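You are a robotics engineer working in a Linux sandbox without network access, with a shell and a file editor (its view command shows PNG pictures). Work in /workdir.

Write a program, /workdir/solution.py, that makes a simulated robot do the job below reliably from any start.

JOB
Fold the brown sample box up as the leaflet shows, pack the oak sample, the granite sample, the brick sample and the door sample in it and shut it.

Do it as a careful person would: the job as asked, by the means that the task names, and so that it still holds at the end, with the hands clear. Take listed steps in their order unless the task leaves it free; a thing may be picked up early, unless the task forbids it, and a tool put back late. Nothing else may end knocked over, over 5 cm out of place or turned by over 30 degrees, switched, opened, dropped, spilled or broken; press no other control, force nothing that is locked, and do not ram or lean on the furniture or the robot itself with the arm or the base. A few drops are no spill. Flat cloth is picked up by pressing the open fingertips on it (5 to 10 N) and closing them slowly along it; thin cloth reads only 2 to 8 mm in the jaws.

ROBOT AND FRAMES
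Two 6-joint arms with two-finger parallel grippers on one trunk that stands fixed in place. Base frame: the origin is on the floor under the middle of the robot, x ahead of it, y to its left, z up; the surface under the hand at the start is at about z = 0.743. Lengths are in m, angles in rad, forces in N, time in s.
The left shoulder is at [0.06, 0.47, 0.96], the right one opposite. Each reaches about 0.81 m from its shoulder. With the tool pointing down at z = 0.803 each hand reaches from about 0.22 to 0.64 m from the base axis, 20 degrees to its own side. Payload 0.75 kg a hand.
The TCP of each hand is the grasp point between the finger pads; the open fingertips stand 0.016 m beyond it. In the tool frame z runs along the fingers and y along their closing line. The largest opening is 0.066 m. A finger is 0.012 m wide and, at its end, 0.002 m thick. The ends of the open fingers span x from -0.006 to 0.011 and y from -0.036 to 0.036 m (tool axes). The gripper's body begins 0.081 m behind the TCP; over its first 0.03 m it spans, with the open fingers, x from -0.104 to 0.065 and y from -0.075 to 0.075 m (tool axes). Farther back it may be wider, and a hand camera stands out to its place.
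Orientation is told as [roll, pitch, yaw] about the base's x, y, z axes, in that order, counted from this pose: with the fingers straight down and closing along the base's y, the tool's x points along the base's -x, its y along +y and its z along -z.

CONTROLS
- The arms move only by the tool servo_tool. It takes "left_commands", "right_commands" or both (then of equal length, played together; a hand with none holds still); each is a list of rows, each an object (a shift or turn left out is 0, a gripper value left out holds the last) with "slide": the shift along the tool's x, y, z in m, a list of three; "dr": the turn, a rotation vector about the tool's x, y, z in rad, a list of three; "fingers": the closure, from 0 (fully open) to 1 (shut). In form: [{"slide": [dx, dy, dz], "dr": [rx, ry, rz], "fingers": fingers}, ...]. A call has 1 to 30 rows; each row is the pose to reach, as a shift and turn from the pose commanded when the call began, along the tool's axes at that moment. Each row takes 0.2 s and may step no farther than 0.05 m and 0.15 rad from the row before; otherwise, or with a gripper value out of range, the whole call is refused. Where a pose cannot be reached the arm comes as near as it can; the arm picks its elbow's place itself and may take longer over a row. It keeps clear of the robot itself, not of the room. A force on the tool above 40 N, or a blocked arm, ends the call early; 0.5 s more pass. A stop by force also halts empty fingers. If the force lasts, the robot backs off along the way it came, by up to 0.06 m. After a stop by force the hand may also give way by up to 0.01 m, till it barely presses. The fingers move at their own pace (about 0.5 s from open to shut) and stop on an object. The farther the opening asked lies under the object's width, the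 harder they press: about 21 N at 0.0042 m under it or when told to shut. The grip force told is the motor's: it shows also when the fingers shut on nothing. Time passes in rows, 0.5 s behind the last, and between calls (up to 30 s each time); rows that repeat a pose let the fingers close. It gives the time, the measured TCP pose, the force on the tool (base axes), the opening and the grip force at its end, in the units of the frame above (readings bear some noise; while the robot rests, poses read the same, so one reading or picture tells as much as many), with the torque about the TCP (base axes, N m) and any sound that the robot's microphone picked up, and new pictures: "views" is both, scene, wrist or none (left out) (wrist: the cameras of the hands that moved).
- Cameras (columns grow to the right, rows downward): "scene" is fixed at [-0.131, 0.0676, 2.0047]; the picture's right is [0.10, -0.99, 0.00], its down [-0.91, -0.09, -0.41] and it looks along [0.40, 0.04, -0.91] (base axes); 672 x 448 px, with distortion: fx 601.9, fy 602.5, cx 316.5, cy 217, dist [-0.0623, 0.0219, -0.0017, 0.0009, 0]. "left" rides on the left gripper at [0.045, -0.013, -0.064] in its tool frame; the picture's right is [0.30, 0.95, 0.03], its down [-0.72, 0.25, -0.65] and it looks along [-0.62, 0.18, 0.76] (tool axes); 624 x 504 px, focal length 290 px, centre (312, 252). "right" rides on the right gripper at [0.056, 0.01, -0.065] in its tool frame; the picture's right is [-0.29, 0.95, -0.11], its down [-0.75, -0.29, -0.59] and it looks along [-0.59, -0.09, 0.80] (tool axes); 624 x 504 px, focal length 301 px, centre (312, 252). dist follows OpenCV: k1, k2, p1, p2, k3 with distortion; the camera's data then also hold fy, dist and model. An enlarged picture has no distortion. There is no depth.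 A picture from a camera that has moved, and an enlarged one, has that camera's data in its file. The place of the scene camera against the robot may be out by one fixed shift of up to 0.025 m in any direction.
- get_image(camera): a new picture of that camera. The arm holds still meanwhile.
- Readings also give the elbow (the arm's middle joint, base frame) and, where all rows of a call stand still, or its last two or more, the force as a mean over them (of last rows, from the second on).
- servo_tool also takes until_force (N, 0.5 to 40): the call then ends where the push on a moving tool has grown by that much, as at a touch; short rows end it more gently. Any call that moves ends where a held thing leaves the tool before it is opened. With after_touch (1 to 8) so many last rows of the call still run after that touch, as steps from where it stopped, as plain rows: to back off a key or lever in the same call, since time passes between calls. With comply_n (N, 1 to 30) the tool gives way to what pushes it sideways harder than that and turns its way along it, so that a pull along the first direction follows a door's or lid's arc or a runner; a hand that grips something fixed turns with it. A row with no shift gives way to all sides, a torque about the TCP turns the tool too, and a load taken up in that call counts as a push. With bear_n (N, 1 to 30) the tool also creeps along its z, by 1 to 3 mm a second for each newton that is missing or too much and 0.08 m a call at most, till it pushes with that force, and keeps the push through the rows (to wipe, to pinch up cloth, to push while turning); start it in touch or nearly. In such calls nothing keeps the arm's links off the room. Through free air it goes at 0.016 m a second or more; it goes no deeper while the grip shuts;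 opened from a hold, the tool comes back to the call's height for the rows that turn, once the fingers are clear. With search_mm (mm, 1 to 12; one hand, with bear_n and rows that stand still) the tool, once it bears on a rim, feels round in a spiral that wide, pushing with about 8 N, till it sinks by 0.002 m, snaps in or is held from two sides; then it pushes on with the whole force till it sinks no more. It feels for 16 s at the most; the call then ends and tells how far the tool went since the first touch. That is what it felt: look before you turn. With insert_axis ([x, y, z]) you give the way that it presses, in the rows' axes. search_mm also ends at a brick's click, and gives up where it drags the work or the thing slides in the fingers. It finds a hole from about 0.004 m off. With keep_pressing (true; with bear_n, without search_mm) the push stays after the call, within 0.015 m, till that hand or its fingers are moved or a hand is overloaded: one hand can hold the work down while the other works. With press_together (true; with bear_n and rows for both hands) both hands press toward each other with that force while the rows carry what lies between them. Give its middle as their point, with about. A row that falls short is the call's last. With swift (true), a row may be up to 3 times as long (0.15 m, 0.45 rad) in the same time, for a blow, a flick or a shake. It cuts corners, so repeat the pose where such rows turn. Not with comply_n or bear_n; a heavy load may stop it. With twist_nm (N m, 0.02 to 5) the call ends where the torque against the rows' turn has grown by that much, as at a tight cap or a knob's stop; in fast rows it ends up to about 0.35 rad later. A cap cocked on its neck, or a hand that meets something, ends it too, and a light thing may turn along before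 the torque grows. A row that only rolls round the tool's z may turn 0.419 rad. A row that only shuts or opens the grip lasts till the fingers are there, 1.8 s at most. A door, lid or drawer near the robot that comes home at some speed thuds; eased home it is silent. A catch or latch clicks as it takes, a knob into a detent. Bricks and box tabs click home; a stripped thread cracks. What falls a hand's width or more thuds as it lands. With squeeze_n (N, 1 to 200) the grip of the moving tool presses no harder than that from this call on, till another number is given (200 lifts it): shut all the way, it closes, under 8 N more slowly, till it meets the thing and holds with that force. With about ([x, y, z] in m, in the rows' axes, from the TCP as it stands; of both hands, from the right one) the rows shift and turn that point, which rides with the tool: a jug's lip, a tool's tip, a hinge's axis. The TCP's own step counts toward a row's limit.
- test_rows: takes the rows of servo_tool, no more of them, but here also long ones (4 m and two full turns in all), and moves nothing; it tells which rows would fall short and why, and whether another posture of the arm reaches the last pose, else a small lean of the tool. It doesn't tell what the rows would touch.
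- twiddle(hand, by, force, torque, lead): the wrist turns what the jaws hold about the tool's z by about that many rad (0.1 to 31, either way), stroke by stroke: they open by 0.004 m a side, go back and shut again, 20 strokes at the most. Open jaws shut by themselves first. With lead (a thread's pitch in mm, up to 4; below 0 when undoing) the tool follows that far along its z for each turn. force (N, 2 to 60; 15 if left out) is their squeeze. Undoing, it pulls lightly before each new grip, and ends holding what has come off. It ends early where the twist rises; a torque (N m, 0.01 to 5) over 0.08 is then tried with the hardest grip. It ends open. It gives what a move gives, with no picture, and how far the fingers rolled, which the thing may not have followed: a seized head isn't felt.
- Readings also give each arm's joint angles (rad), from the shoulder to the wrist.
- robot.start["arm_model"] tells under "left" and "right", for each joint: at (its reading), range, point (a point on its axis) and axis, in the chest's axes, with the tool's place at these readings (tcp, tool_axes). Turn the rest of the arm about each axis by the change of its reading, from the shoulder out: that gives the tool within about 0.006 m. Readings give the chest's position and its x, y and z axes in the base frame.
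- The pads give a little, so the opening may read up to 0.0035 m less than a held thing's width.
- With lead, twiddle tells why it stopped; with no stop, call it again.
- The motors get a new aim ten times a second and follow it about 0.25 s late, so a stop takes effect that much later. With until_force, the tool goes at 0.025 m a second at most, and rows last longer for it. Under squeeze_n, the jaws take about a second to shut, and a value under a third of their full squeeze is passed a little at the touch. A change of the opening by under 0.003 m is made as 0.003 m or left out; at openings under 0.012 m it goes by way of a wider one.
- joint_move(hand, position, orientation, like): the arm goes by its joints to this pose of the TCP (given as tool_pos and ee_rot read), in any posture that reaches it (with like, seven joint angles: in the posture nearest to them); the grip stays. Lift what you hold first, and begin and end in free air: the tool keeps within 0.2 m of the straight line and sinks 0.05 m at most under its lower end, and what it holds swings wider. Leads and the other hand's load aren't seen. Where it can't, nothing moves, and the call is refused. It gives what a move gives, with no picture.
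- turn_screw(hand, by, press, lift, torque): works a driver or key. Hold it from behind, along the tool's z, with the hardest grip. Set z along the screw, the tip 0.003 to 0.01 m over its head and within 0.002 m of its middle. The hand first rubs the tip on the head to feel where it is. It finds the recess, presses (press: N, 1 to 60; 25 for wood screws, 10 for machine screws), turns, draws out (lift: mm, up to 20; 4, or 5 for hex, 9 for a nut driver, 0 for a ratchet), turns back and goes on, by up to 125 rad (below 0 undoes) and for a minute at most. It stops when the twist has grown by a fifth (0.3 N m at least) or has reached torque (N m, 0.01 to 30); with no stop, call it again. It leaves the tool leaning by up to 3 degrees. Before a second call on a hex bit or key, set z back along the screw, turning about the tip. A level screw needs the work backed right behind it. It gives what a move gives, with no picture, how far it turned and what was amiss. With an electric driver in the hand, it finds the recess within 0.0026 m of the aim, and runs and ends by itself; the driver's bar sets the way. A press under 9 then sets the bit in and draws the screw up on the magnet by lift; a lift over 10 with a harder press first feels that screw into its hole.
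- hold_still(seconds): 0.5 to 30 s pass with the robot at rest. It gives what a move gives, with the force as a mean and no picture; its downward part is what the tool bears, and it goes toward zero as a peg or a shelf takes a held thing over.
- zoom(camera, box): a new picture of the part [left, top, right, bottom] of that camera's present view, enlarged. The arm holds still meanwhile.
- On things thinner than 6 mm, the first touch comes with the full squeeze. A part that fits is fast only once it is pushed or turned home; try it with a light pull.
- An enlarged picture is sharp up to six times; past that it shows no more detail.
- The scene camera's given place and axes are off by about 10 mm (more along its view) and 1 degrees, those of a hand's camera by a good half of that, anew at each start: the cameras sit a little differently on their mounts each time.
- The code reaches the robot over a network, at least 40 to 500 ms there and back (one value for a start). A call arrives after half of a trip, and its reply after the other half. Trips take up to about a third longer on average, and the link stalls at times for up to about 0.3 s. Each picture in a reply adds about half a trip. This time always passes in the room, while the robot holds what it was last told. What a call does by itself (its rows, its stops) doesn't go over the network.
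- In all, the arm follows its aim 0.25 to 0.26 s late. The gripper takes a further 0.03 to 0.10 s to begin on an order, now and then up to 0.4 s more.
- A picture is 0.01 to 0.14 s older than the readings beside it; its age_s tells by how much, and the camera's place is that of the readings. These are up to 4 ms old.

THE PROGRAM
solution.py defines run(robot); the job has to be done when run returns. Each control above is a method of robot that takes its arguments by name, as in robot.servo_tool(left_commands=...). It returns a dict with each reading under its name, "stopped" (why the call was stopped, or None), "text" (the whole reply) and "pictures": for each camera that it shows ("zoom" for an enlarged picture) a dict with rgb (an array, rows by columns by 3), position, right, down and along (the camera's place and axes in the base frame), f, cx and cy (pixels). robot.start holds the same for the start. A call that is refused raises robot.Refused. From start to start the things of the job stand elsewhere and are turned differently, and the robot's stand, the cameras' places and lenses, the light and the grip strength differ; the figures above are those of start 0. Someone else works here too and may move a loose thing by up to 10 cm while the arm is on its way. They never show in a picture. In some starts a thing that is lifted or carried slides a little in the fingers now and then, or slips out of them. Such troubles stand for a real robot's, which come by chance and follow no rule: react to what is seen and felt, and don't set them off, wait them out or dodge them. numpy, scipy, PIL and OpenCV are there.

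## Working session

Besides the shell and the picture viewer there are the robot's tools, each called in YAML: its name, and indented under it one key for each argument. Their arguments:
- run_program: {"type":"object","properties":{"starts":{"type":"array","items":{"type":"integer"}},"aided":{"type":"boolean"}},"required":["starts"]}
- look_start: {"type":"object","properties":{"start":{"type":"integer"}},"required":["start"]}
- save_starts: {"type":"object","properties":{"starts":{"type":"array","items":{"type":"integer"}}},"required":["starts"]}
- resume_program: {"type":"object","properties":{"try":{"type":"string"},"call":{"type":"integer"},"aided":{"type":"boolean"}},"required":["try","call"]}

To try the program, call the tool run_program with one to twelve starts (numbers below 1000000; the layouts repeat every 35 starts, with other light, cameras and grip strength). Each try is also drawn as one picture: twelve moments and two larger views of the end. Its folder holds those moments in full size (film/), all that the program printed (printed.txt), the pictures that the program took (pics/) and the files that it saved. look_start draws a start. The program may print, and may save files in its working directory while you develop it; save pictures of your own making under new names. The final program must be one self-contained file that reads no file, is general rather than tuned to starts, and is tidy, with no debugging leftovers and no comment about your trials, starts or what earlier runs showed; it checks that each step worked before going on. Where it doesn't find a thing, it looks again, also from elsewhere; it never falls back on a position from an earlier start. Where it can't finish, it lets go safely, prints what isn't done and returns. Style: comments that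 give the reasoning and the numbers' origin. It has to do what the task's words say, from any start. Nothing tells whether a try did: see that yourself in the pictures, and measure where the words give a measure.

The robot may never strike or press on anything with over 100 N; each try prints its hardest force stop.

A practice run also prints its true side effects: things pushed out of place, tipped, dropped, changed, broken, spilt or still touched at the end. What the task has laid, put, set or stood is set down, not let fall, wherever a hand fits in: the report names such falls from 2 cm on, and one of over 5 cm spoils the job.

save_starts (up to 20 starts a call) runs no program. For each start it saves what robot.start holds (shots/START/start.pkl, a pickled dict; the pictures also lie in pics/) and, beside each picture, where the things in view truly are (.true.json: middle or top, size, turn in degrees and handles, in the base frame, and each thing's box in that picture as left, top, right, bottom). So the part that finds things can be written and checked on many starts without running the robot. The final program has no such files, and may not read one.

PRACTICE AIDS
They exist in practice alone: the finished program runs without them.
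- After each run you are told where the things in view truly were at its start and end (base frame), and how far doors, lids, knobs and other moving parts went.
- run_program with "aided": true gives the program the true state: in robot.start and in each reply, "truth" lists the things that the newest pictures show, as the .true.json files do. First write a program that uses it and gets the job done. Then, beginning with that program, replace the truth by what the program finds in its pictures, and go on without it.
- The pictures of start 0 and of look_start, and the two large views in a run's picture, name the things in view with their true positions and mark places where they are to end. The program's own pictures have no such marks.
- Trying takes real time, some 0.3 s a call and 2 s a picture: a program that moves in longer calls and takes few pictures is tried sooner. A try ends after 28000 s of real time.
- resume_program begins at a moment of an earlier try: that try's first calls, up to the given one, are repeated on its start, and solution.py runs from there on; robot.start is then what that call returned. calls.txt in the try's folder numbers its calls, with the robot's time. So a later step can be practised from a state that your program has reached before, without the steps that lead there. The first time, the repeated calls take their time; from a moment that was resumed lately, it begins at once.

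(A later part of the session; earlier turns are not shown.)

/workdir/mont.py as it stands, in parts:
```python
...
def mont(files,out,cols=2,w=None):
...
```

```bash
cd /workdir && cat src/p3_things.py src/p8_samples.py
```

```text
# ----------------------------------------------------------------------------------------------------------- things

CARD = 3.0
# A crease keeps this share of the angle to which it was bent, if it is held there: it creeps for some 10 s.
KEEPS, CREEP_TIME = 0.6, 10
Panel = namedtuple("Panel", "parent crease width pieces")


def die_cut():
    """The blank as measured in enlarged pictures.  Its frame lies under the middle of the bottom, with y toward
    the lid and x toward the side that is farther from the robot.  A crease's frame has x across the panel and z
    out of its inner face; a panel is made of convex pieces, each given by the corners of both its faces."""
    panels = {}

    def add(name, parent, at, outward, width, *pieces):
        solids = [np.array([(x, y, z) for x, y in piece for z in (0, CARD)], float) for piece in pieces]
        panels[name] = Panel(parent, lying([*at, heading(outward)], CARD / 2), width, solids)

    def mirrored(half, m=-1):
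        return [(m * x, y) for x, y in half]

    def whole(*half):
        return list(half) + mirrored(half)

    tab = [(36, -196), (38, -199), (69, -199), (71, -196)]
    # The box lies on its bottom or on its back wall and lid, so both hinge on the crease between them.
    add("bottom", None, (0, 81.5), -Y, 163, whole((96.5, -81.5), (96.5, 81.5)))
    add("front wall", "bottom", (0, -81.5), -Y, 55, whole((96.5, -81.5), (98.3, -87), (98.3, -136.5)))
    add("wall top", "front wall", (0, -136.5), -Y, 7, whole((94, -136.5), (94, -143.5)))
    add("inner wall", "wall top", (0, -143.5), -Y, 52.5, whole((94, -143.5), (91, -196)), tab, mirrored(tab))
    add("back wall", None, (0, 81.5), Y, 55.1, whole((96.5, 81.5), (97, 136.6)))
    add("lid", "back wall", (0, 136.6), Y, 152, whole((92, 136.6), (92, 288.5)))
    add("tuck", "lid", (0, 288.5), Y, 45.9, whole((87.5, 288.5), (76, 334.4)))
    for side, m in (("far", 1), ("near", -1)):
        add(f"{side} side", "bottom", (m * 96.5, 0), m * X, 55.5,
            mirrored([(96.5, -78.3), (152, -78.3), (152, 78.3), (96.5, 78.3)], m))
        add(f"{side} front ear", f"{side} side", (m * 125, -78.3), -Y, 59.9,
            mirrored([(100, -78.3), (100, -138.2), (140, -138.2), (150, -118.2), (150, -78.3)], m))
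        add(f"{side} back ear", f"{side} side", (m * 125, 78.3), Y, 58.5,
            mirrored([(100, 78.3), (100, 136.8), (140, 136.8), (150, 116.8), (150, 78.3)], m))
        add(f"{side} wing", "lid", (m * 91.5, 228), m * X, 47.9,
            mirrored([(91.5, 142), (102, 143.6), (111.4, 149.9), (120.4, 160), (130.1, 174.5), (139.4, 192.8),
                      (139.4, 262.8), (91.5, 281.2)], m))
    return panels


PANELS = die_cut()
CREASES = list(PANELS)
# The leaflet on its stand, measured in the scene pictures: half its width, and how far its top edge lies behind
# and above its foot.
LEAFLET_HALF, LEAFLET_BACK, LEAFLET_UP = 205.0, 150.0, 255.0


class Thing:
    """Something on the table.  Its values are x, y and yaw, then whatever else its shape depends on."""

    def __init__(self, values, z):
        self.values, self.z = np.array(values, float), z

    @property
    def pose(self):
        return lying(self.values[:3], self.z)

    def changed(self, values):
        return type(self)(values, self.z)

    def corners(self):
        return moved(self.pose, np.concatenate(self.solids()))


class Box(Thing):
    """The box, with the angle of each crease; box[name] is that angle."""

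    def __getitem__(self, name):
        return self.values[3 + CREASES.index(name)]

    def __setitem__(self, name, angle):
        self.values[3 + CREASES.index(name)] = angle

    def folded(self, angles):
        other = self.changed(self.values)
        for name, angle in angles.items():
            other[name] = angle
        return other

    def frames(self):
        frames = {None: np.eye(4)}
        for (name, panel), angle in zip(PANELS.items(), self.values[3:]):
            frames[name] = frames[panel.parent] @ turn(panel.crease[:3, 1], -angle, panel.crease[:3, 3])
        return frames

    def crease(self, name):
        """The frame of a panel's crease, as it lies on the panel's parent."""
        return self.pose @ self.frames()[PANELS[name].parent] @ PANELS[name].crease

    def solids(self):
        return [moved(F, piece) for name, F in self.frames().items() if name for piece in PANELS[name].pieces]

    def part(self, name):
        """One panel as a thing by itself."""
        return SimpleNamespace(pose=self.pose, solids=lambda: [moved(self.frames()[name], PANELS[name].pieces[0])])


class Sample(Thing):
    """A sample, with its length, width and thickness."""

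    USUAL = (68.0, 45.0, 20.5)

    def solids(self):
        return [grid((-0.5, 0.5), (-0.5, 0.5), (0, 1)) * self.values[3:]]


class Leaflet(Thing):
    """The leaflet; its frame lies in the middle of its foot, with x pointing under it."""

    def solids(self):
        return [np.array([(x, y, z) for x, z in ((0, 0), (LEAFLET_BACK, LEAFLET_UP))
                          for y in (-LEAFLET_HALF, LEAFLET_HALF)])]
# ---------------------------------------------------------------------------------------------------------- samples

SAMPLES = 4
# Holds on a sample, in its frame: across its width, upright or leaning along it to reach farther, and tilted by as
# much as its thickness allows.  The pads' middle lies 3 mm along the hand's x.
HOLDS = np.array([shift((4 * sin(lean), 0, 7 + abs(tilt) / 3)) @ turn(X, tilt)
                  @ hand_pose((0, 0, 0), (sin(lean), 0, -cos(lean)), flip * Y) @ shift(-3 * X)
                  for tilt, lean, flip in product((0, -10, 10), (0, -20, 20, -35, 35, -45, 45), (1, -1))])
UPRIGHT = HOLDS[:2]
TRAY_MOUTH = grid((-89, 89), (-69, 72), [55])


def with_run_up(poses):
    """Each pose, after the one from which the hand sees what it is about to take."""
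    return np.stack([raised(poses, 15) @ shift(-60 * Z), poses], -3)


def widened(corners, by):
    return (corners[:, None] + grid((-by, by), (-by, by), [0])).reshape(-1, 3)


class Carrier(Bench):
    """Finding the samples and moving them about."""

    def __init__(self, robot):
        super().__init__(robot)
        self.packed, self.slots = [], []  # The packed samples' corners in the box's frame, and the free slots.
        self.carried = None  # The arm that holds a sample, and the pose in which it took it.
        self.underway = None  # A sample that was last on its way to the tray.

    def in_tray(self, sample):
        return sample.z > self.box.z

    def for_samples(self, arm, view):
        for thing in (self.box, self.room.leaflet):
            for solid in thing.solids():
                view.hide(moved(thing.pose, widened(solid, 4)))
        view.seek_samples(arm.table_colour, self.box.z)
        return view

    def look_in_tray(self):
        """The sample that was on its way to the tray, if it is seen in there.  In a bare tray, shadows and walls
        make up for at most 0.7 of a rim."""
        views = self.look()
        for view in views:
            view.clear *= view.covered_by(moved(self.box.pose, TRAY_MOUTH))
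            for corners in self.packed:
                view.hide(moved(self.box.pose, widened(corners[1::2], 2)))
        sample, share = find_in_tray(views, self.box, self.underway)
        return sample if share > 0.75 else None

    def find_samples(self):
        """Look over the table, from more and more places, till all samples that are not yet packed are found.  A
        sample mostly shows 0.85 of its outline or more; seams and marks beside the table make up for 0.6."""
        views, strays = [], []
        if self.underway:  # It may have slipped into the tray.
            strays += filter(None, [self.look_in_tray()])
        for arm, enough, standpoints in (
                (self.right, 0.75, [((420, -160), 20), ((460, 0), 110), ((340, -40), -30)]),
                (self.right, 0.68, [((580, -150), 60), ((280, -240), 80), ((450, -300), -20)]),
                (self.left, 0.5, [((330, 130), -30), ((520, 150), -90), ((400, 350), 30)])):
            self.park(self.left if arm is self.right else self.right)
            for at, roll in standpoints:
                offset = 340 * Z - 70 * np.r_[unit(at - SHOULDER[arm.side][:2]), 0]
                views.append(self.for_samples(arm, self.view_from(arm, np.r_[at, self.box.z], offset, roll)))
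            self.room.samples = strays + samples_in(views, self.box.z, enough)
            if len(self.room.samples) >= SAMPLES - len(self.packed):
                break
        self.park(arm)
        del self.room.samples[SAMPLES - len(self.packed):]
        for sample in self.room.samples:
            self.room.bears(sample.corners())

    def from_box(self, points):
        """How far points are from the tray and from what lies behind it, each taken as a solid block."""
        corners, points = (moved(inv(self.box.pose), p) for p in (self.box.corners(), points))
        return np.minimum(*(np.maximum(block.min(0) - points, points - block.max(0)).max(-1)
                            for block in (corners[corners[:, 1] < 100], corners[corners[:, 1] > 100])))

    def free_round(self, points):
        """How far points on the table are from the box, from all else and from the table's known edge."""
        return np.minimum.reduce([self.from_box(points), self.room.gap(points), self.room.footing(points) + 10])

    def room_for(self, arm, grasps):
        """The leeway of a hand that comes to each of these poses."""
        poses = with_run_up(grasps)
        return np.minimum(self.room.leeway(arm, poses), self.from_box(moved(poses, HAND_OUTLINE[2:])).min((-1, -2)) - 8)

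    def reach_for(self, arm, sample, hold):
        """Go close to a hold on a sample, measure the sample from there and return it as it lies now."""
        self.park(self.left if arm is self.right else self.right)
        self.travel(arm, with_run_up(sample.pose @ hold)[0], WIDEST)
        if self.in_tray(sample):
            return sample
        view = self.for_samples(arm, self.picture(arm))
        near = search([view], sample, 15, 12, 3, 3)
        fit = refine([view], near, (5, 5, 5, 1.5, 1.5, 1), (0.3, 0.001), (16, 8, 5), RAGGED)
        if is_sample(fit, 0.6):
            return fit.thing
        # At the picture's or the table's edge too little of the outline shows, but the top still has to be there.
        top = grid(np.linspace(-0.4, 0.4, 5), np.linspace(-0.4, 0.4, 5), [1]) * sample.values[3:]
        shown = view.value(view.evidence, moved(sample.pose, top))
        if shown.sum() < 0.5 * np.count_nonzero(shown):
            raise Setback("a sample is no longer where it was")
        return sample

    def take(self, arm, sample, hold):
        sample = self.reach_for(arm, sample, hold)
        grasp, width = sample.pose @ hold, sample.values[4]
        if self.in_tray(sample):
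            arm.fingers(width + 10)
        arm.move(grasp @ shift(-30 * Z), pace=12)
        arm.settle(2)
        arm.move(grasp, pace=7)
        if (arm.at() - arm.aim())[2, 3] > 7:  # Fingers that shut from on top of a sample would tip it over.
            raise Setback("a finger has come down on a sample")
        arm.squeeze = 200
        arm.fingers(0)
        if abs(arm.opening() + 1.5 - width) > 7:
            raise Setback("the fingers have not got hold of a sample")
        self.carried = (arm, grasp)

    def carry(self, arm, T):
        """Carry the held sample just over the other samples, the walls or the lid, and lower it till it bears."""
        way = widened(np.linspace(arm.aim()[:3, 3], T[:3, 3], 12) * (1, 1, 0) + self.box.z * Z, 45)
        lift = next((lift for lift in (38, 68) if self.from_box(way + lift * Z).min() > 3), 190)
        arm.travel(raised(T, min(lift, 65)), self.box.z + 7 + lift, holding=True)
        arm.settle(holding=True)
        arm.move(raised(T, 12), pace=10, holding=True)
        arm.follow([Way(T, None, 3)] * 2, pace=4, holding=True)

    def release(self, arm):
        self.carried = None
        arm.let_go(min(arm.opening() + 10, WIDEST), 60)

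    def lay_elsewhere(self, sample, suits):
        """Lay a sample where suits(poses) gives a leeway, with either hand.  Return it, or None for lack of room."""
        places = grid(range(250, 601, 20), range(-160, 301, 20), range(0, 360, 30))
        poses = lying(places, sample.z)
        room = np.minimum(suits(poses), self.free_round(poses[:, :3, 3]) - 50)
        places, poses, room, options = places[room > 0], poses[room > 0], room[room > 0], []
        for arm, hold in product((self.right, self.left), HOLDS):
            here = self.room_for(arm, sample.pose @ hold)
            if here > -3 and len(places):
                there = np.minimum(room, self.room_for(arm, poses @ hold))
                turning = abs(posture(arm.side, poses @ hold) - posture(arm.side, sample.pose @ hold)).sum(1)
                worth = (min(2 * here, 20) - slant(hold) / 6 - 50 * abs(hold[2, 1])
                         + np.minimum(there, 20) - 1.3 * turning)
                options += zip(worth[there > 0], places[there > 0], repeat(arm), repeat(hold))
        if not options:
            return None
        _, place, arm, hold = max(options, key=lambda option: option[0])
        self.take(arm, sample, hold)
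        self.carry(arm, lying(place, sample.z) @ hold)
        self.release(arm)
        return sample.changed(np.r_[place, sample.values[3:]])

    def clear(self, away, within, beyond):
        """Lay the samples that are within one distance of a region beyond another, as far as there is room for
        them.  The distance is told by away(points)."""
        self.find_samples()
        for sample in [sample for sample in self.room.samples if away(sample.pose[:3, 3]) < within]:
            self.room.samples.remove(sample)
            try:
                sample = self.lay_elsewhere(sample, lambda poses: away(poses[:, :3, 3]) - beyond) or sample
            finally:
                self.room.samples.append(sample)
        self.park(self.right)

    def draw(self, sample, toward):
        """Draw a sample that cannot be gripped up to 45 mm toward a point: with the fingertips hooked behind it
        or, failing room for that, pressed on it, where they slip by about half the way."""
        options, at, penned = [], sample.pose[:3, 3], self.in_tray(sample)
        far = min(norm((toward - at)[:2]), 45)
        for arm, swing, lean, flip, aside, hooked in product(
                (self.left, self.right), range(0, 360, 30), (0, 20, 35, 45), (1, -1), range(-60, 61, 30),
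                {not penned, False}):
            outward = np.r_[polar(1, heading(at - SHOULDER[arm.side]) + swing), 0]
            way = np.r_[polar(1, heading(toward - at) + aside), 0]
            behind = abs(way @ sample.pose[:3, :2]) @ sample.values[3:5] / 2 + 16 + lean / 4 if hooked else 0
            start = hand_pose(at - behind * way + (sample.values[5] - 11.5 * hooked) * Z,
                              outward * sin(lean) - Z * cos(lean), flip * np.cross(Z, outward))
            ends = np.array([raised(start, 22), start, shift((far + 15 * hooked) * way) @ start])
            leeway = min(self.room_for(arm, ends).min(), 15 if penned else self.free_round(at + far * way) - 40)
            worth = min(3 * leeway, 15) + 12 * hooked - abs(aside) / 10 - lean / 20
            options.append((worth, leeway, arm, inv(sample.pose) @ ends, 0 if hooked else 14))
        _, leeway, arm, touches, press = max(options, key=lambda option: option[0])
        if leeway < -6:
            raise Setback("a sample lies out of reach")
        above, start, end = self.reach_for(arm, sample, touches[1]).pose @ touches
        arm.fingers(16)
        arm.follow([Way(above), Way(start)] + [Way(start, None, press)] * 2, pace=8)
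        arm.move(end, press=press, pace=8)
        arm.rise(40, pace=8)
```

```bash
cd /workdir && cat src/p2_arm.py; cat dev/replay.py; ls runs/096_start198 | head; wc -l runs/096_start198/calls.txt runs/096_start192/calls.txt
```

```text
# ------------------------------------------------------------------------------------------------------------- arms

# Link lengths and joint ranges as robot.start["arm_model"] tells them.  The joints are counted here as waist,
# shoulder, elbow, forearm roll, wrist pitch and wrist roll, all zero with the forearm and the hand level.
SHOULDER = {"left": np.array([60, 469.8, 960]), "right": np.array([60, -470.2, 960])}
UPPER_ARM, FOREARM, HAND = np.array([59.55, 0, 300]), 300.0, 215.74
TIP_BEYOND_TCP, WIDEST = 16.0, 66.0
LOWEST = np.array([-3.054, -1.815, -1.536, -3.054, -1.832, -3.054])
HIGHEST = np.array([3.054, 1.221, 1.536, 3.054, 2.199, 3.054])
HAND_LEVEL = np.array([[0, 0, 1.0], [0, 1, 0], [-1, 0, 0]])
HAND_DOWN = np.diag([-1.0, 1, -1])
# The hand's outline in its own frame: the open fingers, their rail, what stands out to either side, the wrist.
HAND_OUTLINE = np.concatenate([grid([0], (-36, 36), [0]), grid((-24, 24), (-50, 50), [-60]),
                               grid((-22, 22), (-75, 75), (-88, -127)), grid([65], (-25, 25), (-78, -127)),
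                               grid([-104], (-22, 22), (-115, -150)), grid((-35, 35), (-35, 35), (-170, -245))])
# The same as balls, for the gap between the two arms.
BALL = 33.0
HAND_BALLS = np.concatenate([grid([0], [0], range(-245, -30, 30)), grid([0], (-50, -25, 25, 50), [-105]),
                             grid((25, 45), [0], [-100]), grid((-30, -55, -85), [0], [-132])])
# How the soft joints follow, from commands compared with readings: their stiffness (N m/rad), their droop under
# the arm's weight (rad/N m) and the lag that friction leaves (rad, the shoulder's growing with its load).
STIFFNESS = np.array([43, 265, 227, 78, 37, 10.4])
DROOP = np.array([0, 2.1, 2.5, 9, 3, 0]) / 1e3
FRICTION, FRICTION_BY_LOAD = np.array([2, 3.7, 7, 2.5, 3.7, 3]) / 1e3, np.array([0, 1.15, 0, 0, 0, 0]) / 1e3

# One point of a hand's way: its pose, its opening (None: as it is), how hard it is to press down and, if it has
# lifted a large part of the box there, the box's corners.
Way = namedtuple("Way", "pose width press box", defaults=(None, 0.0, None))


def chain(side, q):
    """The hand's pose, and a point on each joint's axis and that axis."""
    waist = rotation(Z * q[0])
    upper = waist @ rotation(Y * q[1])
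    fore = upper @ rotation(Y * q[2]) @ rotation(X * q[3])
    hand = fore @ rotation(Y * q[4]) @ rotation(X * q[5])
    shoulder = SHOULDER[side]
    elbow = shoulder + upper @ UPPER_ARM
    wrist = elbow + FOREARM * fore[:, 0]
    return (pose(hand @ HAND_LEVEL, wrist + HAND * hand[:, 0]),
            np.array([shoulder, shoulder, elbow, wrist, wrist, wrist]),
            np.array([Z, waist[:, 1], waist[:, 1], fore[:, 0], fore[:, 1], hand[:, 0]]))


def posture(side, T):
    """Joint angles for a pose or a stack of poses, elbow up.  Out of reach, the arm comes out stretched."""
    wrist = T[..., :3, 3] - HAND * T[..., :3, 2] - SHOULDER[side]
    upper, kink = norm(UPPER_ARM), np.arctan2(UPPER_ARM[0], UPPER_ARM[2])
    far = np.clip(norm(wrist, axis=-1), 50, upper + FOREARM - 1)
    waist = np.arctan2(wrist[..., 1], wrist[..., 0])
    shoulder = (np.arctan2(norm(wrist[..., :2], axis=-1), wrist[..., 2]) - kink
                - np.arccos((upper ** 2 + far ** 2 - FOREARM ** 2) / (2 * upper * far)))
    elbow = np.pi / 2 + kink - np.arccos((upper ** 2 + FOREARM ** 2 - far ** 2) / (2 * upper * FOREARM))
    fore = Rotation.from_euler("ZY", np.stack([waist, shoulder + elbow], -1).reshape(-1, 2)).inv().as_matrix()
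    M = fore.reshape(waist.shape + (3, 3)) @ T[..., :3, :3] @ HAND_LEVEL.T
    return np.stack([waist, shoulder, elbow, np.arctan2(M[..., 1, 0], -M[..., 2, 0]),
                     np.arccos(np.clip(M[..., 0, 0], -1, 1)), np.arctan2(M[..., 0, 1], M[..., 0, 2])], -1)


def loads(side, q):
    """Joint torques (N m) from the arm's own weight, and from one newton along x, y and z at the fingertips."""
    T, points, axes = chain(side, q)

    def per_newton(at, last_joint):
        return np.cross(axes, at - points) * (np.arange(6) <= last_joint)[:, None] / 1e3

    # Weights (N) and their places, estimated from the size of the links.
    weights = [(7.75, points[1] + 0.7 * (points[2] - points[1]), 1),
               (7.16, points[2] + 0.62 * (points[3] - points[2]), 2),
               (1.13, points[3] + 47 * T[:3, 2], 4), (8.34, points[3] + 110 * T[:3, 2] - 12 * T[:3, 0], 5)]
    return sum(w * per_newton(at, joint) @ -Z for w, at, joint in weights), per_newton(T[:3, 3], 5)


def camera_pose(picture):
    axes = np.column_stack([picture["right"], picture["down"], picture["along"]])
    return pose(Rotation.from_matrix(axes).as_matrix(), 1e3 * np.array(picture["position"]))


class Arm:
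    """One arm, moved in true poses: what the readings miss and what the soft joints lose is made up for."""

    # The error of the readings is told by each joint's offset (rad) and bend under load (rad/N m), and by the
    # camera's shift and turn on its mount.  These are their likely sizes, from the robot's description.
    ERROR_SIZE = np.r_[[0.03, 0.03, 0.03, 0.08, 0.05, 0.05], [0.003] * 6, [5.0] * 3, [0.01] * 3]

    def __init__(self, robot, side):
        self.robot, self.side, self.reply = robot, side, robot.start
        self.error = np.zeros(18)
        self.mount = inv(self.read()) @ camera_pose(robot.start["pictures"][side])
        self.clicks, self.squeeze = 0, 200
        self.card_colour = self.table_colour = None
        self.restart()

    def restart(self):
        """Go on from where the arm is.  Rows count from the commanded pose, which can only be estimated."""
        self.q = posture(self.side, self.read())
        # Which way each joint last went, and what the readings have shown to be wanting in angle and in force.
        self.drift, self.trim, self.surplus = np.zeros(6), np.zeros(6), np.zeros(3)
        self.command, self.command_known = self.order(), False

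    def reading(self, name):
        return np.array(self.reply[f"{self.side}_{name}"])

    def read(self):
        axes = Rotation.from_euler("xyz", self.reading("ee_rot")).as_matrix() @ HAND_DOWN
        return pose(axes, 1e3 * self.reading("tool_pos")) @ shift(TIP_BEYOND_TCP * Z)

    def opening(self):
        return 1e3 * float(self.reading("opening"))

    def true(self, q):
        return chain(self.side, q + self.error[:6] + self.error[6:12] * loads(self.side, q)[0])[0]

    def joints(self, T):
        q = posture(self.side, T) - self.error[:6]
        return np.clip(q - self.error[6:12] * loads(self.side, q)[0], LOWEST + 0.03, HIGHEST - 0.03)

    def at(self):
        return self.true(posture(self.side, self.read()))

    def aim(self):
        return self.true(self.q)

    def camera(self, q):
        return self.true(q) @ self.mount @ nudge(self.error[12:])

    def friction(self):
        return FRICTION + FRICTION_BY_LOAD * abs(loads(self.side, self.q)[0])

    def order(self, press=0.0):
        """The pose of the TCP to command so that the joints come to rest at self.q and the hand presses down."""
        weight, lever = loads(self.side, self.q)
        give = lever @ (self.surplus * min(press / 10, 1) - press * Z) / STIFFNESS
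        q = self.q - DROOP * weight + self.friction() * self.drift + self.trim + give
        return chain(self.side, q)[0] @ shift(-TIP_BEYOND_TCP * Z)

    def follow(self, ways, pace=25.0, planted=False, holding=False, **options):
        """Move through the ways, pace mm a row at most.  A planted hand stands still on the table, where
        an allowance for friction would only add to its force."""
        rows, last, here = [], self.command, self.aim()
        for way in ways:
            for T in straight(here, way.pose, pace, 5.5):
                q = self.joints(T)
                # Friction swings round within about 3 mrad; a trim holds only near where it was found.
                self.drift = np.zeros(6) if planted else np.clip(self.drift + (q - self.q) / 0.003, -1, 1)
                self.trim *= 0 if planted else np.exp(-abs(q - self.q) / 0.1)
                self.q = q
                rows += [(C, way.width) for C in straight(last, self.order(way.press), pace + 4, 8)]
                last = rows[-1][0]
            here = way.pose
        self.play(rows, holding, **options)

    def play(self, rows, holding=False, **options):
        while rows:
            batch, back = [], inv(self.command)
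            for C, width in rows[:30]:
                D = back @ C
                batch.append({"slide": (D[:3, 3] / 1e3).tolist(),
                              "dr": Rotation.from_matrix(D[:3, :3]).as_rotvec().tolist()})
                if width is not None:
                    batch[-1]["fingers"] = float(np.clip(1 - width / WIDEST, 0, 1))
            self.reply = self.robot.servo_tool(**{self.side + "_commands": batch}, squeeze_n=self.squeeze,
                                               **options)
            self.clicks += "".join(re.findall(r"heard:.*", self.reply["text"])).count("click")
            stopped = self.reply["stopped"] or "short by" in self.reply["text"] and "a pose was out of reach"
            if not stopped:
                self.command, rows = rows[len(batch) - 1][0], rows[30:]
                continue
            planned = self.q, self.drift, self.trim, self.surplus
            self.restart()
            if holding or "held thing left" not in stopped:
                raise Setback(stopped)
            # Card that slides out of the fingers is part of several folds: go on from that row.
            self.q, self.drift, self.trim, self.surplus = planned
            rows = rows[min(int(re.search(r"row (\d+)", stopped)[1]), len(rows) - 1):]
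            rows[:1] = [(C, rows[0][1]) for C in straight(self.command, rows[0][0], 30, 8)]

    def move(self, T, width=None, press=0.0, **options):
        self.follow([Way(T, width, press)], **options)

    def bear(self, ways, least, most, per_call=2, **options):
        """Follow the ways in short calls, and keep the pressing force within bounds.  Left alone it is up to
        10 N off; sideways, up to 5 N of the reading is the joints' friction."""
        for k in range(0, len(ways), per_call):
            self.follow(ways[k:k + per_call], **options)
            force = self.reading("ft_force")
            excess = force - np.clip(force, (-5, -5, least), (5, 5, most))
            self.surplus = np.clip(self.surplus + (0.5, 0.5, 0.8) * excess, -14, 14)

    def keep_height(self, ways, press):
        """Follow the ways in short calls, pressing as hard as it takes to keep the fingertips down on them."""
        for k in range(0, len(ways), 4):
            self.follow([way._replace(press=press) for way in ways[k:k + 4]])
            press = np.clip(press + 1.2 * (self.at() - self.aim())[2, 3], 0, 25)  # The arm gives 1 mm to 1.2 N.

    def rise(self, by, **options):
        self.move(raised(self.aim(), by), **options)

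    def let_go(self, width, back):
        """Open the fingers and draw them back along themselves."""
        self.follow([Way(self.aim(), width)] * 3 + [Way(self.aim() @ shift(-back * Z))], pace=12)

    def fingers(self, width):
        self.play([(self.command, width)] * 3)

    def settle(self, within=1.5, holding=False):
        """Take out what friction has left between the aim and the readings."""
        for _ in range(7):
            if norm(self.at()[:3, 3] - self.aim()[:3, 3]) < within:
                break
            lead = self.friction() * self.drift + self.trim + self.q - posture(self.side, self.read())
            self.drift = np.clip(lead / self.friction(), -1, 1)
            self.trim = np.clip(lead - self.friction() * self.drift, -0.02, 0.02)
            self.play([(self.order(), None)] * 2, holding)

    def travel(self, T, height, width=None, holding=False):
        """Go up till the whole hand is above this height, across, and down to T."""
        A, B = (raised(P, max(0, height - moved(P, HAND_OUTLINE)[:, 2].min())) for P in (self.aim(), T))
        if not self.command_known:
            # A move by the joints names its pose outright, so the commanded pose is known from then on.
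            self.move(A)
            self.reply = self.robot.joint_move(
                hand=self.side, position=(self.command[:3, 3] / 1e3).tolist(),
                orientation=Rotation.from_matrix(self.command[:3, :3] @ HAND_DOWN).as_euler("xyz").tolist())
            self.command_known = True
        # The hand turns as evenly moving joints would turn it, which keeps the wrist within its ranges.
        qa, qb = self.joints(A), self.joints(B)
        n = int(max(abs(qb - qa).sum() / 0.2, norm(B[:3, 3] - A[:3, 3]) / 24)) + 2
        across = [pose(self.true(q)[:3, :3], p)
                  for q, p in zip(np.linspace(qa, qb, n), np.linspace(A[:3, 3], B[:3, 3], n))]
        self.surplus = np.zeros(3)
        # After a fast move the arm needs two more rows to catch up.
        self.follow([Way(A)] + [Way(P, width) for P in across[1:] + [T] * 3], holding=holding)
from show import *
def picture(d,f):
    p=json.load(open(f'{d}/pics/{f}.json')); p['rgb']=cv2.imread(f'{d}/pics/{f}.png')[...,::-1]; return p
def names(d): return sorted((f.split('/')[-1][:-4] for f in glob.glob(d+'/pics/*.png')),key=lambda s:int(s.split('_')[0]))
def setup(run,start):
    d=rundir(run); S,B,T=shot(start)
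    R=SimpleNamespace(start=S); A={s:Arm(R,s) for s in ('left','right')}
    si=[]; box=B
    for f in [f for f in names(d) if not f.startswith('000') and 'scene' not in f][:19]:
        a=A[f.split('_')[1]]; s=sighting_of(box,a,hand_view(a,picture(d,f)))
        if s: si.append(s); box=calibrate(list(dict.fromkeys(s.arm for s in si)),si,[],box)
        else: print('no sighting',f)
    for s in si: s.view.eye=s.arm.camera(s.q)
    for a in A.values(): a.card_colour,a.table_colour=np.median([s.view.colours_round(box) for s in si if s.arm is a],0)
    return d,A,box,B
calls.txt
film
film.png
pics
printed.txt
solution.py
  689 runs/096_start198/calls.txt
  952 runs/096_start192/calls.txt
 1641 total
```

```bash
cd /workdir && grep -n -i "stop\|force" runs/096_start198/calls.txt | head; tail -130 runs/096_start198/calls.txt | cut -c1-110 | awk 'NR<=60'
```

```text
560 1278.5 s servo_tool
561 1279.9 s servo_tool
562 1281.3 s servo_tool
563 1282.7 s servo_tool
564 1283.5 s servo_tool
565 1284.9 s servo_tool
566 1286.3 s servo_tool
567 1287.7 s servo_tool
568 1289.1 s servo_tool
569 1290.5 s servo_tool
570 1291.9 s servo_tool
571 1292.7 s servo_tool
572 1294.5 s servo_tool
573 1296.3 s servo_tool
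574 1298.9 s servo_tool
575 1300.7 s servo_tool
576 1302.5 s servo_tool
577 1303.5 s servo_tool
578 1314.1 s hold_still
579 1316.4 s servo_tool
580 1318.2 s servo_tool
581 1319.0 s servo_tool
582 1320.2 s servo_tool
583 1322.4 s servo_tool
584 1327.1 s servo_tool
585 1327.2 s get_image
586 1332.0 s servo_tool
587 1332.1 s get_image
588 1343.5 s servo_tool
589 1343.6 s get_image
590 1345.1 s servo_tool
591 1346.5 s servo_tool
592 1347.8 s servo_tool
593 1349.0 s servo_tool
594 1351.5 s servo_tool
595 1358.2 s servo_tool
596 1359.8 s servo_tool
597 1359.9 s get_image
598 1364.8 s servo_tool
599 1364.9 s get_image
600 1370.6 s servo_tool
601 1370.7 s get_image
602 1372.1 s servo_tool
603 1374.7 s servo_tool
604 1376.1 s servo_tool
605 1382.7 s servo_tool
606 1383.5 s servo_tool
607 1385.0 s servo_tool
608 1386.3 s servo_tool
609 1387.8 s servo_tool
610 1389.2 s servo_tool
611 1391.4 s servo_tool
612 1393.8 s servo_tool
613 1395.4 s servo_tool
614 1396.8 s servo_tool
615 1398.4 s servo_tool
616 1399.8 s servo_tool
617 1400.6 s servo_tool
618 1402.0 s servo_tool
619 1403.4 s servo_tool
```

```bash
cd /workdir && awk '{printf "%s:%s:%s ", $1, int($2), substr($4,1,3)} END {print ""}' runs/096_start198/calls.txt | cut -c4800-; ls runs/096_start198/pics/*.png | wc -l; ls runs/096_start198/pics/*.png | sort -t/ -k4 -n | tail -32 | xargs -n1 basename | tr '\n' ' '
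```

```text
:ser 414:975:ser 415:976:ser 416:978:ser 417:989:hol 418:990:ser 419:992:ser 420:993:ser 421:994:ser 422:995:ser 423:996:ser 424:997:ser 425:997:ser 426:998:ser 427:999:ser 428:1000:ser 429:1001:ser 430:1002:ser 431:1004:ser 432:1006:ser 433:1007:joi 434:1010:ser 435:1010:get 436:1014:ser 437:1014:get 438:1023:ser 439:1023:get 440:1025:ser 441:1027:ser 442:1028:ser 443:1029:ser 444:1030:ser 445:1032:ser 446:1038:ser 447:1039:ser 448:1041:ser 449:1042:ser 450:1043:ser 451:1045:ser 452:1047:ser 453:1049:ser 454:1051:ser 455:1052:ser 456:1053:ser 457:1055:ser 458:1056:ser 459:1057:ser 460:1058:ser 461:1060:ser 462:1061:ser 463:1063:ser 464:1064:ser 465:1065:ser 466:1067:ser 467:1069:ser 468:1071:ser 469:1072:ser 470:1074:ser 471:1075:ser 472:1086:hol 473:1088:ser 474:1090:ser 475:1090:ser 476:1092:ser 477:1094:ser 478:1098:ser 479:1099:get 480:1103:ser 481:1103:get 482:1113:ser 483:1113:get 484:1115:ser 485:1116:ser 486:1118:ser 487:1119:ser 488:1121:ser 489:1128:ser 490:1129:ser 491:1129:get 492:1134:ser 493:1134:get 494:1139:ser 495:1139:get 496:1140:ser 497:1143:ser 498:1144:ser 499:1151:ser 500:1152:ser 501:1154:ser 502:1155:ser 503:1157:ser 504:1158:ser 505:1160:ser 506:1162:ser 507:1164:ser 508:1165:ser 509:1167:ser 510:1168:ser 511:1169:ser 512:1170:ser 513:1172:ser 514:1173:ser 515:1175:ser 516:1176:ser 517:1177:ser 518:1178:ser 519:1181:ser 520:1183:ser 521:1185:ser 522:1186:ser 523:1188:ser 524:1189:ser 525:1200:hol 526:1202:ser 527:1204:ser 528:1205:ser 529:1206:ser 530:1208:ser 531:1213:ser 532:1213:get 533:1218:ser 534:1218:get 535:1228:ser 536:1228:get 537:1229:ser 538:1231:ser 539:1232:ser 540:1233:ser 541:1236:ser 542:1242:ser 543:1244:ser 544:1244:get 545:1248:ser 546:1249:get 547:1254:ser 548:1254:get 549:1255:ser 550:1258:ser 551:1259:ser 552:1266:ser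 553:1267:ser 554:1268:ser 555:1269:ser 556:1271:ser 557:1272:ser 558:1274:ser 559:1276:ser 560:1278:ser 561:1279:ser 562:1281:ser 563:1282:ser 564:1283:ser 565:1284:ser 566:1286:ser 567:1287:ser 568:1289:ser 569:1290:ser 570:1291:ser 571:1292:ser 572:1294:ser 573:1296:ser 574:1298:ser 575:1300:ser 576:1302:ser 577:1303:ser 578:1314:hol 579:1316:ser 580:1318:ser 581:1319:ser 582:1320:ser 583:1322:ser 584:1327:ser 585:1327:get 586:1332:ser 587:1332:get 588:1343:ser 589:1343:get 590:1345:ser 591:1346:ser 592:1347:ser 593:1349:ser 594:1351:ser 595:1358:ser 596:1359:ser 597:1359:get 598:1364:ser 599:1364:get 600:1370:ser 601:1370:get 602:1372:ser 603:1374:ser 604:1376:ser 605:1382:ser 606:1383:ser 607:1385:ser 608:1386:ser 609:1387:ser 610:1389:ser 611:1391:ser 612:1393:ser 613:1395:ser 614:1396:ser 615:1398:ser 616:1399:ser 617:1400:ser 618:1402:ser 619:1403:ser 620:1404:ser 621:1406:ser 622:1407:ser 623:1409:ser 624:1409:ser 625:1411:ser 626:1413:ser 627:1415:ser 628:1417:ser 629:1419:ser 630:1420:ser 631:1431:hol 632:1433:ser 633:1435:ser 634:1436:ser 635:1437:ser 636:1439:ser 637:1444:ser 638:1444:get 639:1449:ser 640:1449:get 641:1460:ser 642:1460:get 643:1462:ser 644:1463:ser 645:1464:ser 646:1466:ser 647:1468:ser 648:1475:ser 649:1477:ser 650:1477:get 651:1482:ser 652:1482:get 653:1487:ser 654:1487:get 655:1489:ser 656:1491:ser 657:1493:ser 658:1499:ser 659:1500:ser 660:1501:ser 661:1503:ser 662:1504:ser 663:1506:ser 664:1508:ser 665:1510:ser 666:1512:ser 667:1513:ser 668:1514:ser 669:1516:ser 670:1517:ser 671:1518:ser 672:1520:ser 673:1521:ser 674:1522:ser 675:1524:ser 676:1525:ser 677:1526:ser 678:1528:ser 679:1530:ser 680:1532:ser 681:1534:ser 682:1535:ser 683:1536:ser 684:1547:hol 685:1549:ser 686:1551:ser 687:1552:ser 688:1553:ser 689:1555:ser 
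105
422_left.png 425_left.png 434_left.png 436_left.png 438_left.png 487_left.png 490_left.png 492_left.png 533_left.png 535_left.png 537_left.png 546_left.png 548_left.png 550_left.png 588_left.png 590_left.png 592_left.png 600_left.png 602_left.png 605_left.png 643_left.png 645_left.png 647_left.png 655_left.png 657_left.png 659_left.png 697_left.png 699_left.png 701_left.png 710_left.png 712_left.png 714_left.png 
```

View /workdir/runs/096_start198/film.png

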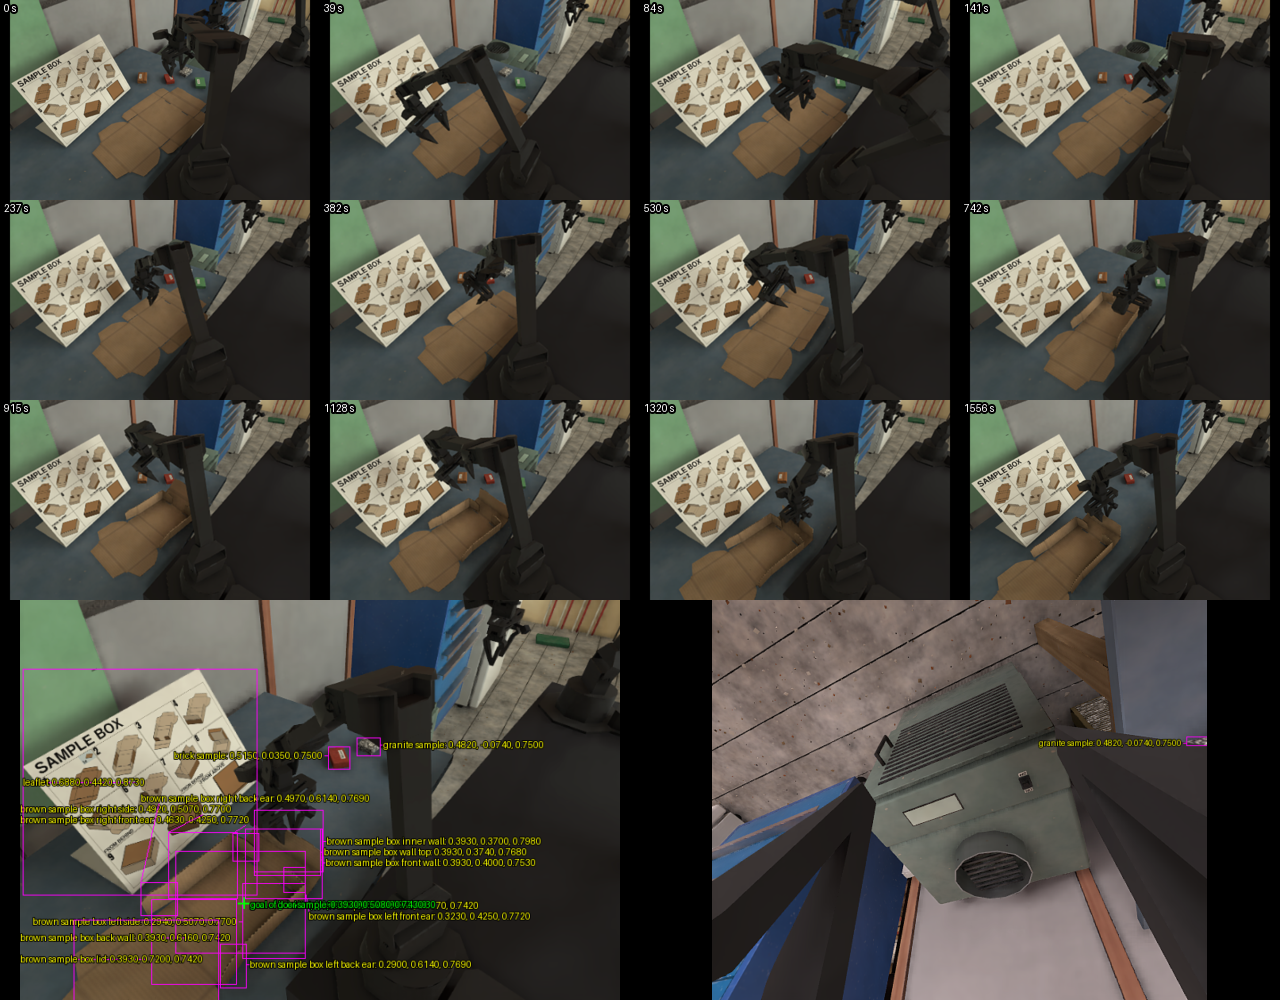

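```bash
cd /workdir && cat > dev/d.py <<'E'
from show import *
d='runs/096_start198/pics/'
mont([d+f'{n}_left.png' for n in (487,490,492,533,535,537,546,548,550,588,590,592)],'tmp/o.png',4,1800)
E
./py dev/d.py; cat mont.py; cat dev/show.py | head -60; cat tmp/stub.py | head -30
```

```text
import sys, cv2, numpy as np
def mont(files,out,cols=2,w=None):
    ims=[cv2.imread(f) if isinstance(f,str) else f for f in files]
    W=w or max(i.shape[1] for i in ims)
    ims=[cv2.resize(i,(W,int(i.shape[0]*W/i.shape[1])),interpolation=cv2.INTER_AREA) for i in ims]
    H=max(i.shape[0] for i in ims)
    o=[]
    for i,f in zip(ims,files):
        c=np.zeros((H,W,3),np.uint8); c[:i.shape[0]]=i
        if isinstance(f,str): cv2.putText(c,f.split('/')[-1][:-4],(3,14),0,0.5,(0,255,255),1)
        o.append(c)
    while len(o)%cols: o.append(np.zeros((H,W,3),np.uint8))
    cv2.imwrite(out,np.vstack([np.hstack(o[k:k+cols]) for k in range(0,len(o),cols)]))
if __name__=='__main__':
    mont(sys.argv[4:],sys.argv[1],int(sys.argv[2]),int(sys.argv[3]))
import sys; sys.path[:0]=['/workdir/dev','/workdir']
from sol import *; import pickle, json, glob, time
from mont import mont
np.set_printoptions(precision=1,suppress=True,linewidth=220)
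def draw(view,*things,ev=False):
    im=np.clip(view.rgb[...,::-1]*1.3,0,255).astype(np.uint8).copy()
    if ev: im=np.dstack([(127+127*view.evidence).astype(np.uint8)]*3)
    im[view.clear==0]=im[view.clear==0]//2+np.uint8([40,0,40])
    for t,col in zip(things,[(0,255,0),(0,0,255),(255,255,0),(0,255,255)]*9):
        for u in view.pixels(moved(t.pose,Outline(view,t,4).points(t))):
            if abs(u).max()<5000: cv2.circle(im,(int(round(u[0]*8)),int(round(u[1]*8))),10,col,-1,cv2.LINE_AA,3)
    return im
def shot(i):
    T={}
    for c in ('left','right','scene'):
        for o in json.load(open(f'/workdir/shots/{i}/pics/000_{c}.true.json'))['things']: T[o['name']]=o
    b=T['brown sample box']
    return pickle.load(open(f'/workdir/shots/{i}/start.pkl','rb')),Box(np.r_[np.array(b['centre'][:2])*1e3,b['yaw'],np.zeros(15)],b['foot_top_z'][0]*1e3),T
def samples_of(T,z): return [Sample([*np.array(o['centre'][:2])*1e3,o['yaw'],*np.array(o['size'])*1e3],z) for n,o in T.items() if n.endswith('sample') and 'goal' not in n]
import harness
def rundir(r): return sorted(glob.glob('/workdir/runs/%s'%r) or glob.glob('/workdir/runs/%s*'%r))[0]
def load(r,n=10**9):
    d=rundir(r); S=pickle.load(open(d+'/states.pkl','rb')); S=[s for s in S if s[0]<=n] or S[:1]
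    return pickle.load(open(d+'/log.pkl','rb')),(pickle.loads(S[-1][4]) if S else None)
def pics(r,L):
    """log number -> (camera, picture)"""
    d=rundir(r); J={}
    for f in sorted(glob.glob(d+'/pics/*.png')):
        if '/000_' not in f: J.setdefault(f.split('_')[-1][:-4],[]).append(f)
    out={}
    for c,fs in J.items():
        fs.sort(key=lambda f:int(f.split('/')[-1].split('_')[0])); es=[e for e in L if c in e['pictures']]
        for e,f in zip(es[::-1],fs[::-1]) if len(fs)>=len(es) else zip(es,fs): out[e['n']]=(c,e['pictures'][c],f)
    return out
def view_at(L,J,PP,n):
    c,p,f=PP[n]; p=dict(p,rgb=cv2.imread(f)[...,::-1]); a=getattr(J,c); a.reply=[e for e in L if e['n']<=n and 'left_opening' in e][-1]; return hand_view(a,p)
import sys; sys.path.insert(0,'/workdir/dev')
import sol, harness
run=harness.main(sol)
```

View /workdir/tmp/o.png

```text
read_image /workdir/tmp/o.png failed: ret.returncode=1, ret.stderr=b'convert: the picture is 7200x4359 pixels; each side may be at most 4096\n'
```

```bash
cd /workdir && sed -i 's/,4,1800/,4,450/' dev/d.py && ./py dev/d.py; cat dev/harness.py
```

```text
"""Development wrapper: logs calls, truth and states; resumes from saved states."""
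import sys, pickle, glob, time, traceback, functools, copy
import numpy as np
np.set_printoptions(precision=1,suppress=True,linewidth=220)
P=None
def _proxy(): return P
SHORT={'bottom':'b','front wall':'fw','wall top':'wt','inner wall':'iw','back wall':'bw','lid':'l','tuck':'lf','far side':'rs','near side':'ls','far front ear':'rfe','near front ear':'lfe','far back ear':'rbe','near back ear':'lbe','far wing':'rlw','near wing':'llw'}
class Proxy:
    def __init__(s,robot): s.r=robot; s.start=robot.start; s.n=0; s.log=[]; s.truth={}; s.ang={}; s.last=robot.start; s.fmax=0; s.txt=open('log.txt','w'); s.states=[]; s.meas=[]; s.depth=0
    def __reduce__(s): return _proxy,()
    def say(s,*a): a=[{k:round(v) for k,v in x.items() if abs(v)>1} if isinstance(x,dict) else x for x in a]; print(s.n,'%.0fs'%s.last['t'],' '*s.depth,*a,file=s.txt,flush=True)
    def __getattr__(s,name):
        if name.startswith('__'): raise AttributeError(name)
        f=getattr(s.r,name)
        if name=='Refused': return f
        def call(**kw):
            try: r=f(**kw)
            except s.r.Refused as e: s.say('REFUSED',name,str(e)[:200]); raise
            s.n+=1
            if 'left_tool_pos' in r: s.last=r; s.fmax=max(s.fmax,np.linalg.norm(r['left_ft_force']))
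            e={k:v for k,v in r.items() if k!='pictures'}; e['call']=name; e['n']=s.n; e['pictures']={c:{k:v for k,v in p.items() if k!='rgb'} for c,p in r.get('pictures',{}).items()}
            for c,p in r.get('pictures',{}).items(): p['id']=(s.n,c)
            if hasattr(s,'job'): e['at']=s.job.left.aim(); e['st']={h:(a.command.copy(),a.q.copy(),a.drift.copy(),kw.get(h+'_commands',[None])[-1],len(kw.get(h+'_commands',[]))) for h in ('left','right') for a in [getattr(s.job,h)]}
            s.log.append(e)
            for o in r.get('truth') or []:
                s.truth[o['name']]=o
                if 'now' in o: s.ang[''.join(w[0] for w in o['name'].split()[3:])]=o['now']
            if r.get('stopped'): s.say('STOP',r['stopped'][:110])
            for l in r['text'].split('\n'):
                if 'heard' in l or 'reach' in l: s.say('!',l[:170])
            return r
        return call
def fmt(a):
    if isinstance(a,(float,np.floating)): return '%.1f'%a
    if isinstance(a,np.ndarray) and a.shape==(4,4): return str(a[:3,3].round())
    if hasattr(a,'values') and not callable(a.values): return str(a.values[:3].round())
    if callable(a): return ''
    if isinstance(a,(tuple,list)): return ' '.join(map(fmt,a))
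    return str(a)[:40]
def state(job):
    b=job.box; T=P.truth.get('brown sample box'); L=P.__dict__.setdefault('shown',{}); o=[]
    for n,k in SHORT.items():
        v=(b[n],P.ang.get(k,np.nan))
        if max(abs(np.nan_to_num(np.subtract(v,L.get(n,(0,0))))))>2: L[n]=np.nan_to_num(v); o.append('%s=%.0f/%.0f'%(k,*v))
    return ' '.join(['%.0f %.0f %.1f'%tuple(b.values[:3])]+(['(d%.0f,%.0f,%.0f t%s)'%(*(b.values[:3]-[T['centre'][0]*1e3,T['centre'][1]*1e3,T['yaw']]),T.get('tilt'))] if T else [])+o).replace('/nan','')
def nearest(s):
    o=[(np.linalg.norm(np.array(o['centre'][:2])*1e3-s.values[:2]),n,o) for n,o in P.truth.items() if n.endswith('sample') and 'goal' not in n]
    if not o: return ''
    d,n,o=min(o,key=lambda x:x[0]); return '%s d%s %.0f size%s'%(n[:5],(s.values[:2]-np.array(o['centre'][:2])*1e3).round(),(s.values[2]-o['yaw']+90)%180-90,np.array(o.get('size',0))*1e3) if d<40 else '-'
def instrument(M):
    def traced(cls,name,after=None,before=True):
        f=getattr(cls,name,None)
        if f is None: return
        @functools.wraps(f)
        def g(*a,**k):
            if before: P.say(name,fmt([getattr(x,'side',x) for x in a[1:]])); P.depth+=1
            try: r=f(*a,**k)
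            except M.Setback as e:
                if not hasattr(e,'told'): e.told=1; P.say('SETBACK in',name,str(e)[:100])
                raise
            finally: P.depth-=before
            if after: after(r,*a)
            return r
        setattr(cls,name,g)
    def looked(r,job,*a): P.say('look',state(job),'n%d %.2f F%.0f'%(P.fit.points,P.fit.share,P.fmax)); P.fmax=0; keep()
    def measured(r,views,box,*a): P.fit=r if P.__dict__.get('fitn')!=P.n or r.points*r.share**3>P.fit.points*P.fit.share**3 else P.fit; P.fitn=P.n; P.meas.append(dict(n=P.n,share=r.share,points=r.points,views=[(v.lens,v.eye,np.packbits(v.clear>0)) for v in views],box=(box.values.copy(),box.z),args=a,out=r.thing.values.copy(),ang=dict(P.ang),truth=dict(P.truth)))
    for n in [n for c in M.Job.__mro__[:-1] for n,f in vars(c).items() if callable(f) and n[0]!='_' and n not in ('steps','hangs','pinch','steady','stop_steadying','withdraw','lid_gap','expect','rests','best_rest','free_round','from_box','room_for','in_tray','hemmed_in','look_in_tray','count_as_packed','release','reach_for','handle','let_creep','lean_share','work','park','travel','picture','scene','view_from','look','hover','handles','choose','approach','for_samples','samples_in','sight_blank','touch_blank','find_blank','attempt')]: traced(M.Job,n)
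    traced(M.Job,'look',looked,False); traced(M,'measure',measured,False)
    traced(M,'in_place',lambda r,*a:r<.8 and P.say('in_place %.2f'%r),False)
    traced(M,'fit_sample',lambda r,*a:P.say('sample',r.thing.values,r.points,'%.2f'%r.share,M.is_sample(r,.5),nearest(r.thing)),False)
    traced(M,'find_in_tray',lambda r,v,b,s:P.say('tray',M.moved(M.inv(b.pose),r[0].pose[:3,3])[:2].round(),'%.2f'%r[1]),False)
    traced(M.Job,'hangs',lambda r,*a:P.say('hangs',r,' '.join('%.2f(%d)'%(m['share'],m['points']) for m in P.meas[-2:]),'t%s'%P.truth['brown sample box'].get('tilt')),False)
    traced(M.Job,'take',lambda r,j,a,*b:P.say('took dz %.1f'%(a.at()-a.aim())[2,3]),False)
    traced(M.Arm,'bear',lambda r,*a:None,False)
    traced(M.Room,'choose',lambda r,*a:P.say('choose',r[0].round(),*r[1],'lee %.0f'%r[2]),False)
    traced(M,'lid_rise',lambda r,*a:P.say('lid_gap',r),False)
    traced(M,'sighting_of',lambda r,*a:r or P.say('no sighting'),False)
    traced(M,'find_leaflet',lambda r,*a:P.say('leaflet',fmt(r)),False)
def keep():
    j=copy.copy(P.job)
    for k in ('sightings','scene_view'): j.__dict__.pop(k,None)
    P.states.append((P.n,P.last['t'],np.array(P.last['left_tool_pos']),P.step,pickle.dumps(j),dict(P.ang)))
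def main(M,until=99,extra=None,step=None):
    instrument(M)
    def run(robot):
        global P; P=Proxy(robot); P.step=0; t0=time.time()
        if robot.start['t']<.5: P.job=M.Job(P)
        else:
            for f in sorted(glob.glob('/workdir/runs/*/states.pkl'))[::-1]:
                m=[s for s in pickle.load(open(f,'rb')) if abs(robot.start['t']-s[1])<1.5 and abs(s[2]-robot.start['left_tool_pos']).max()<.002]
                if m: P.n,_,_,P.step,j,P.ang=m[-1]; P.job=pickle.loads(j); break
        for k,v in vars(M.Job(P)).items() if 'left' in robot.start.get('pictures',{}) and 'right' in robot.start['pictures'] else dict(outcomes=[{}],packed=[],carried=None).items(): P.job.__dict__.setdefault(k,v)
        for a in (P.job.left,P.job.right): a.__dict__.setdefault('clicks',2*P.job.__dict__.get('front_locked',0))
        if step is not None: P.step=step
        try:
            for P.step,(_,f) in list(enumerate(P.job.steps()))[P.step:until]:
                if P.n: keep()
                P.job.attempt(_,f)
            P.step=max(P.step,min(until,len(list(P.job.steps())))); keep()
            if extra: extra(P.job,P)
            P.say('DONE',state(P.job))
        except Exception: P.say('FAILED',[(f.name,f.lineno) for f in traceback.extract_tb(sys.exc_info()[2]) if f.name!='g'][-5:],repr(sys.exc_info()[1])[:300])
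        finally:
            P.say('real %.0fs cpu %.0fs'%(time.time()-t0,time.process_time()))
            for n in ('log','states','meas'): pickle.dump(getattr(P,n),open(n+'.pkl','wb'))
    return run
```

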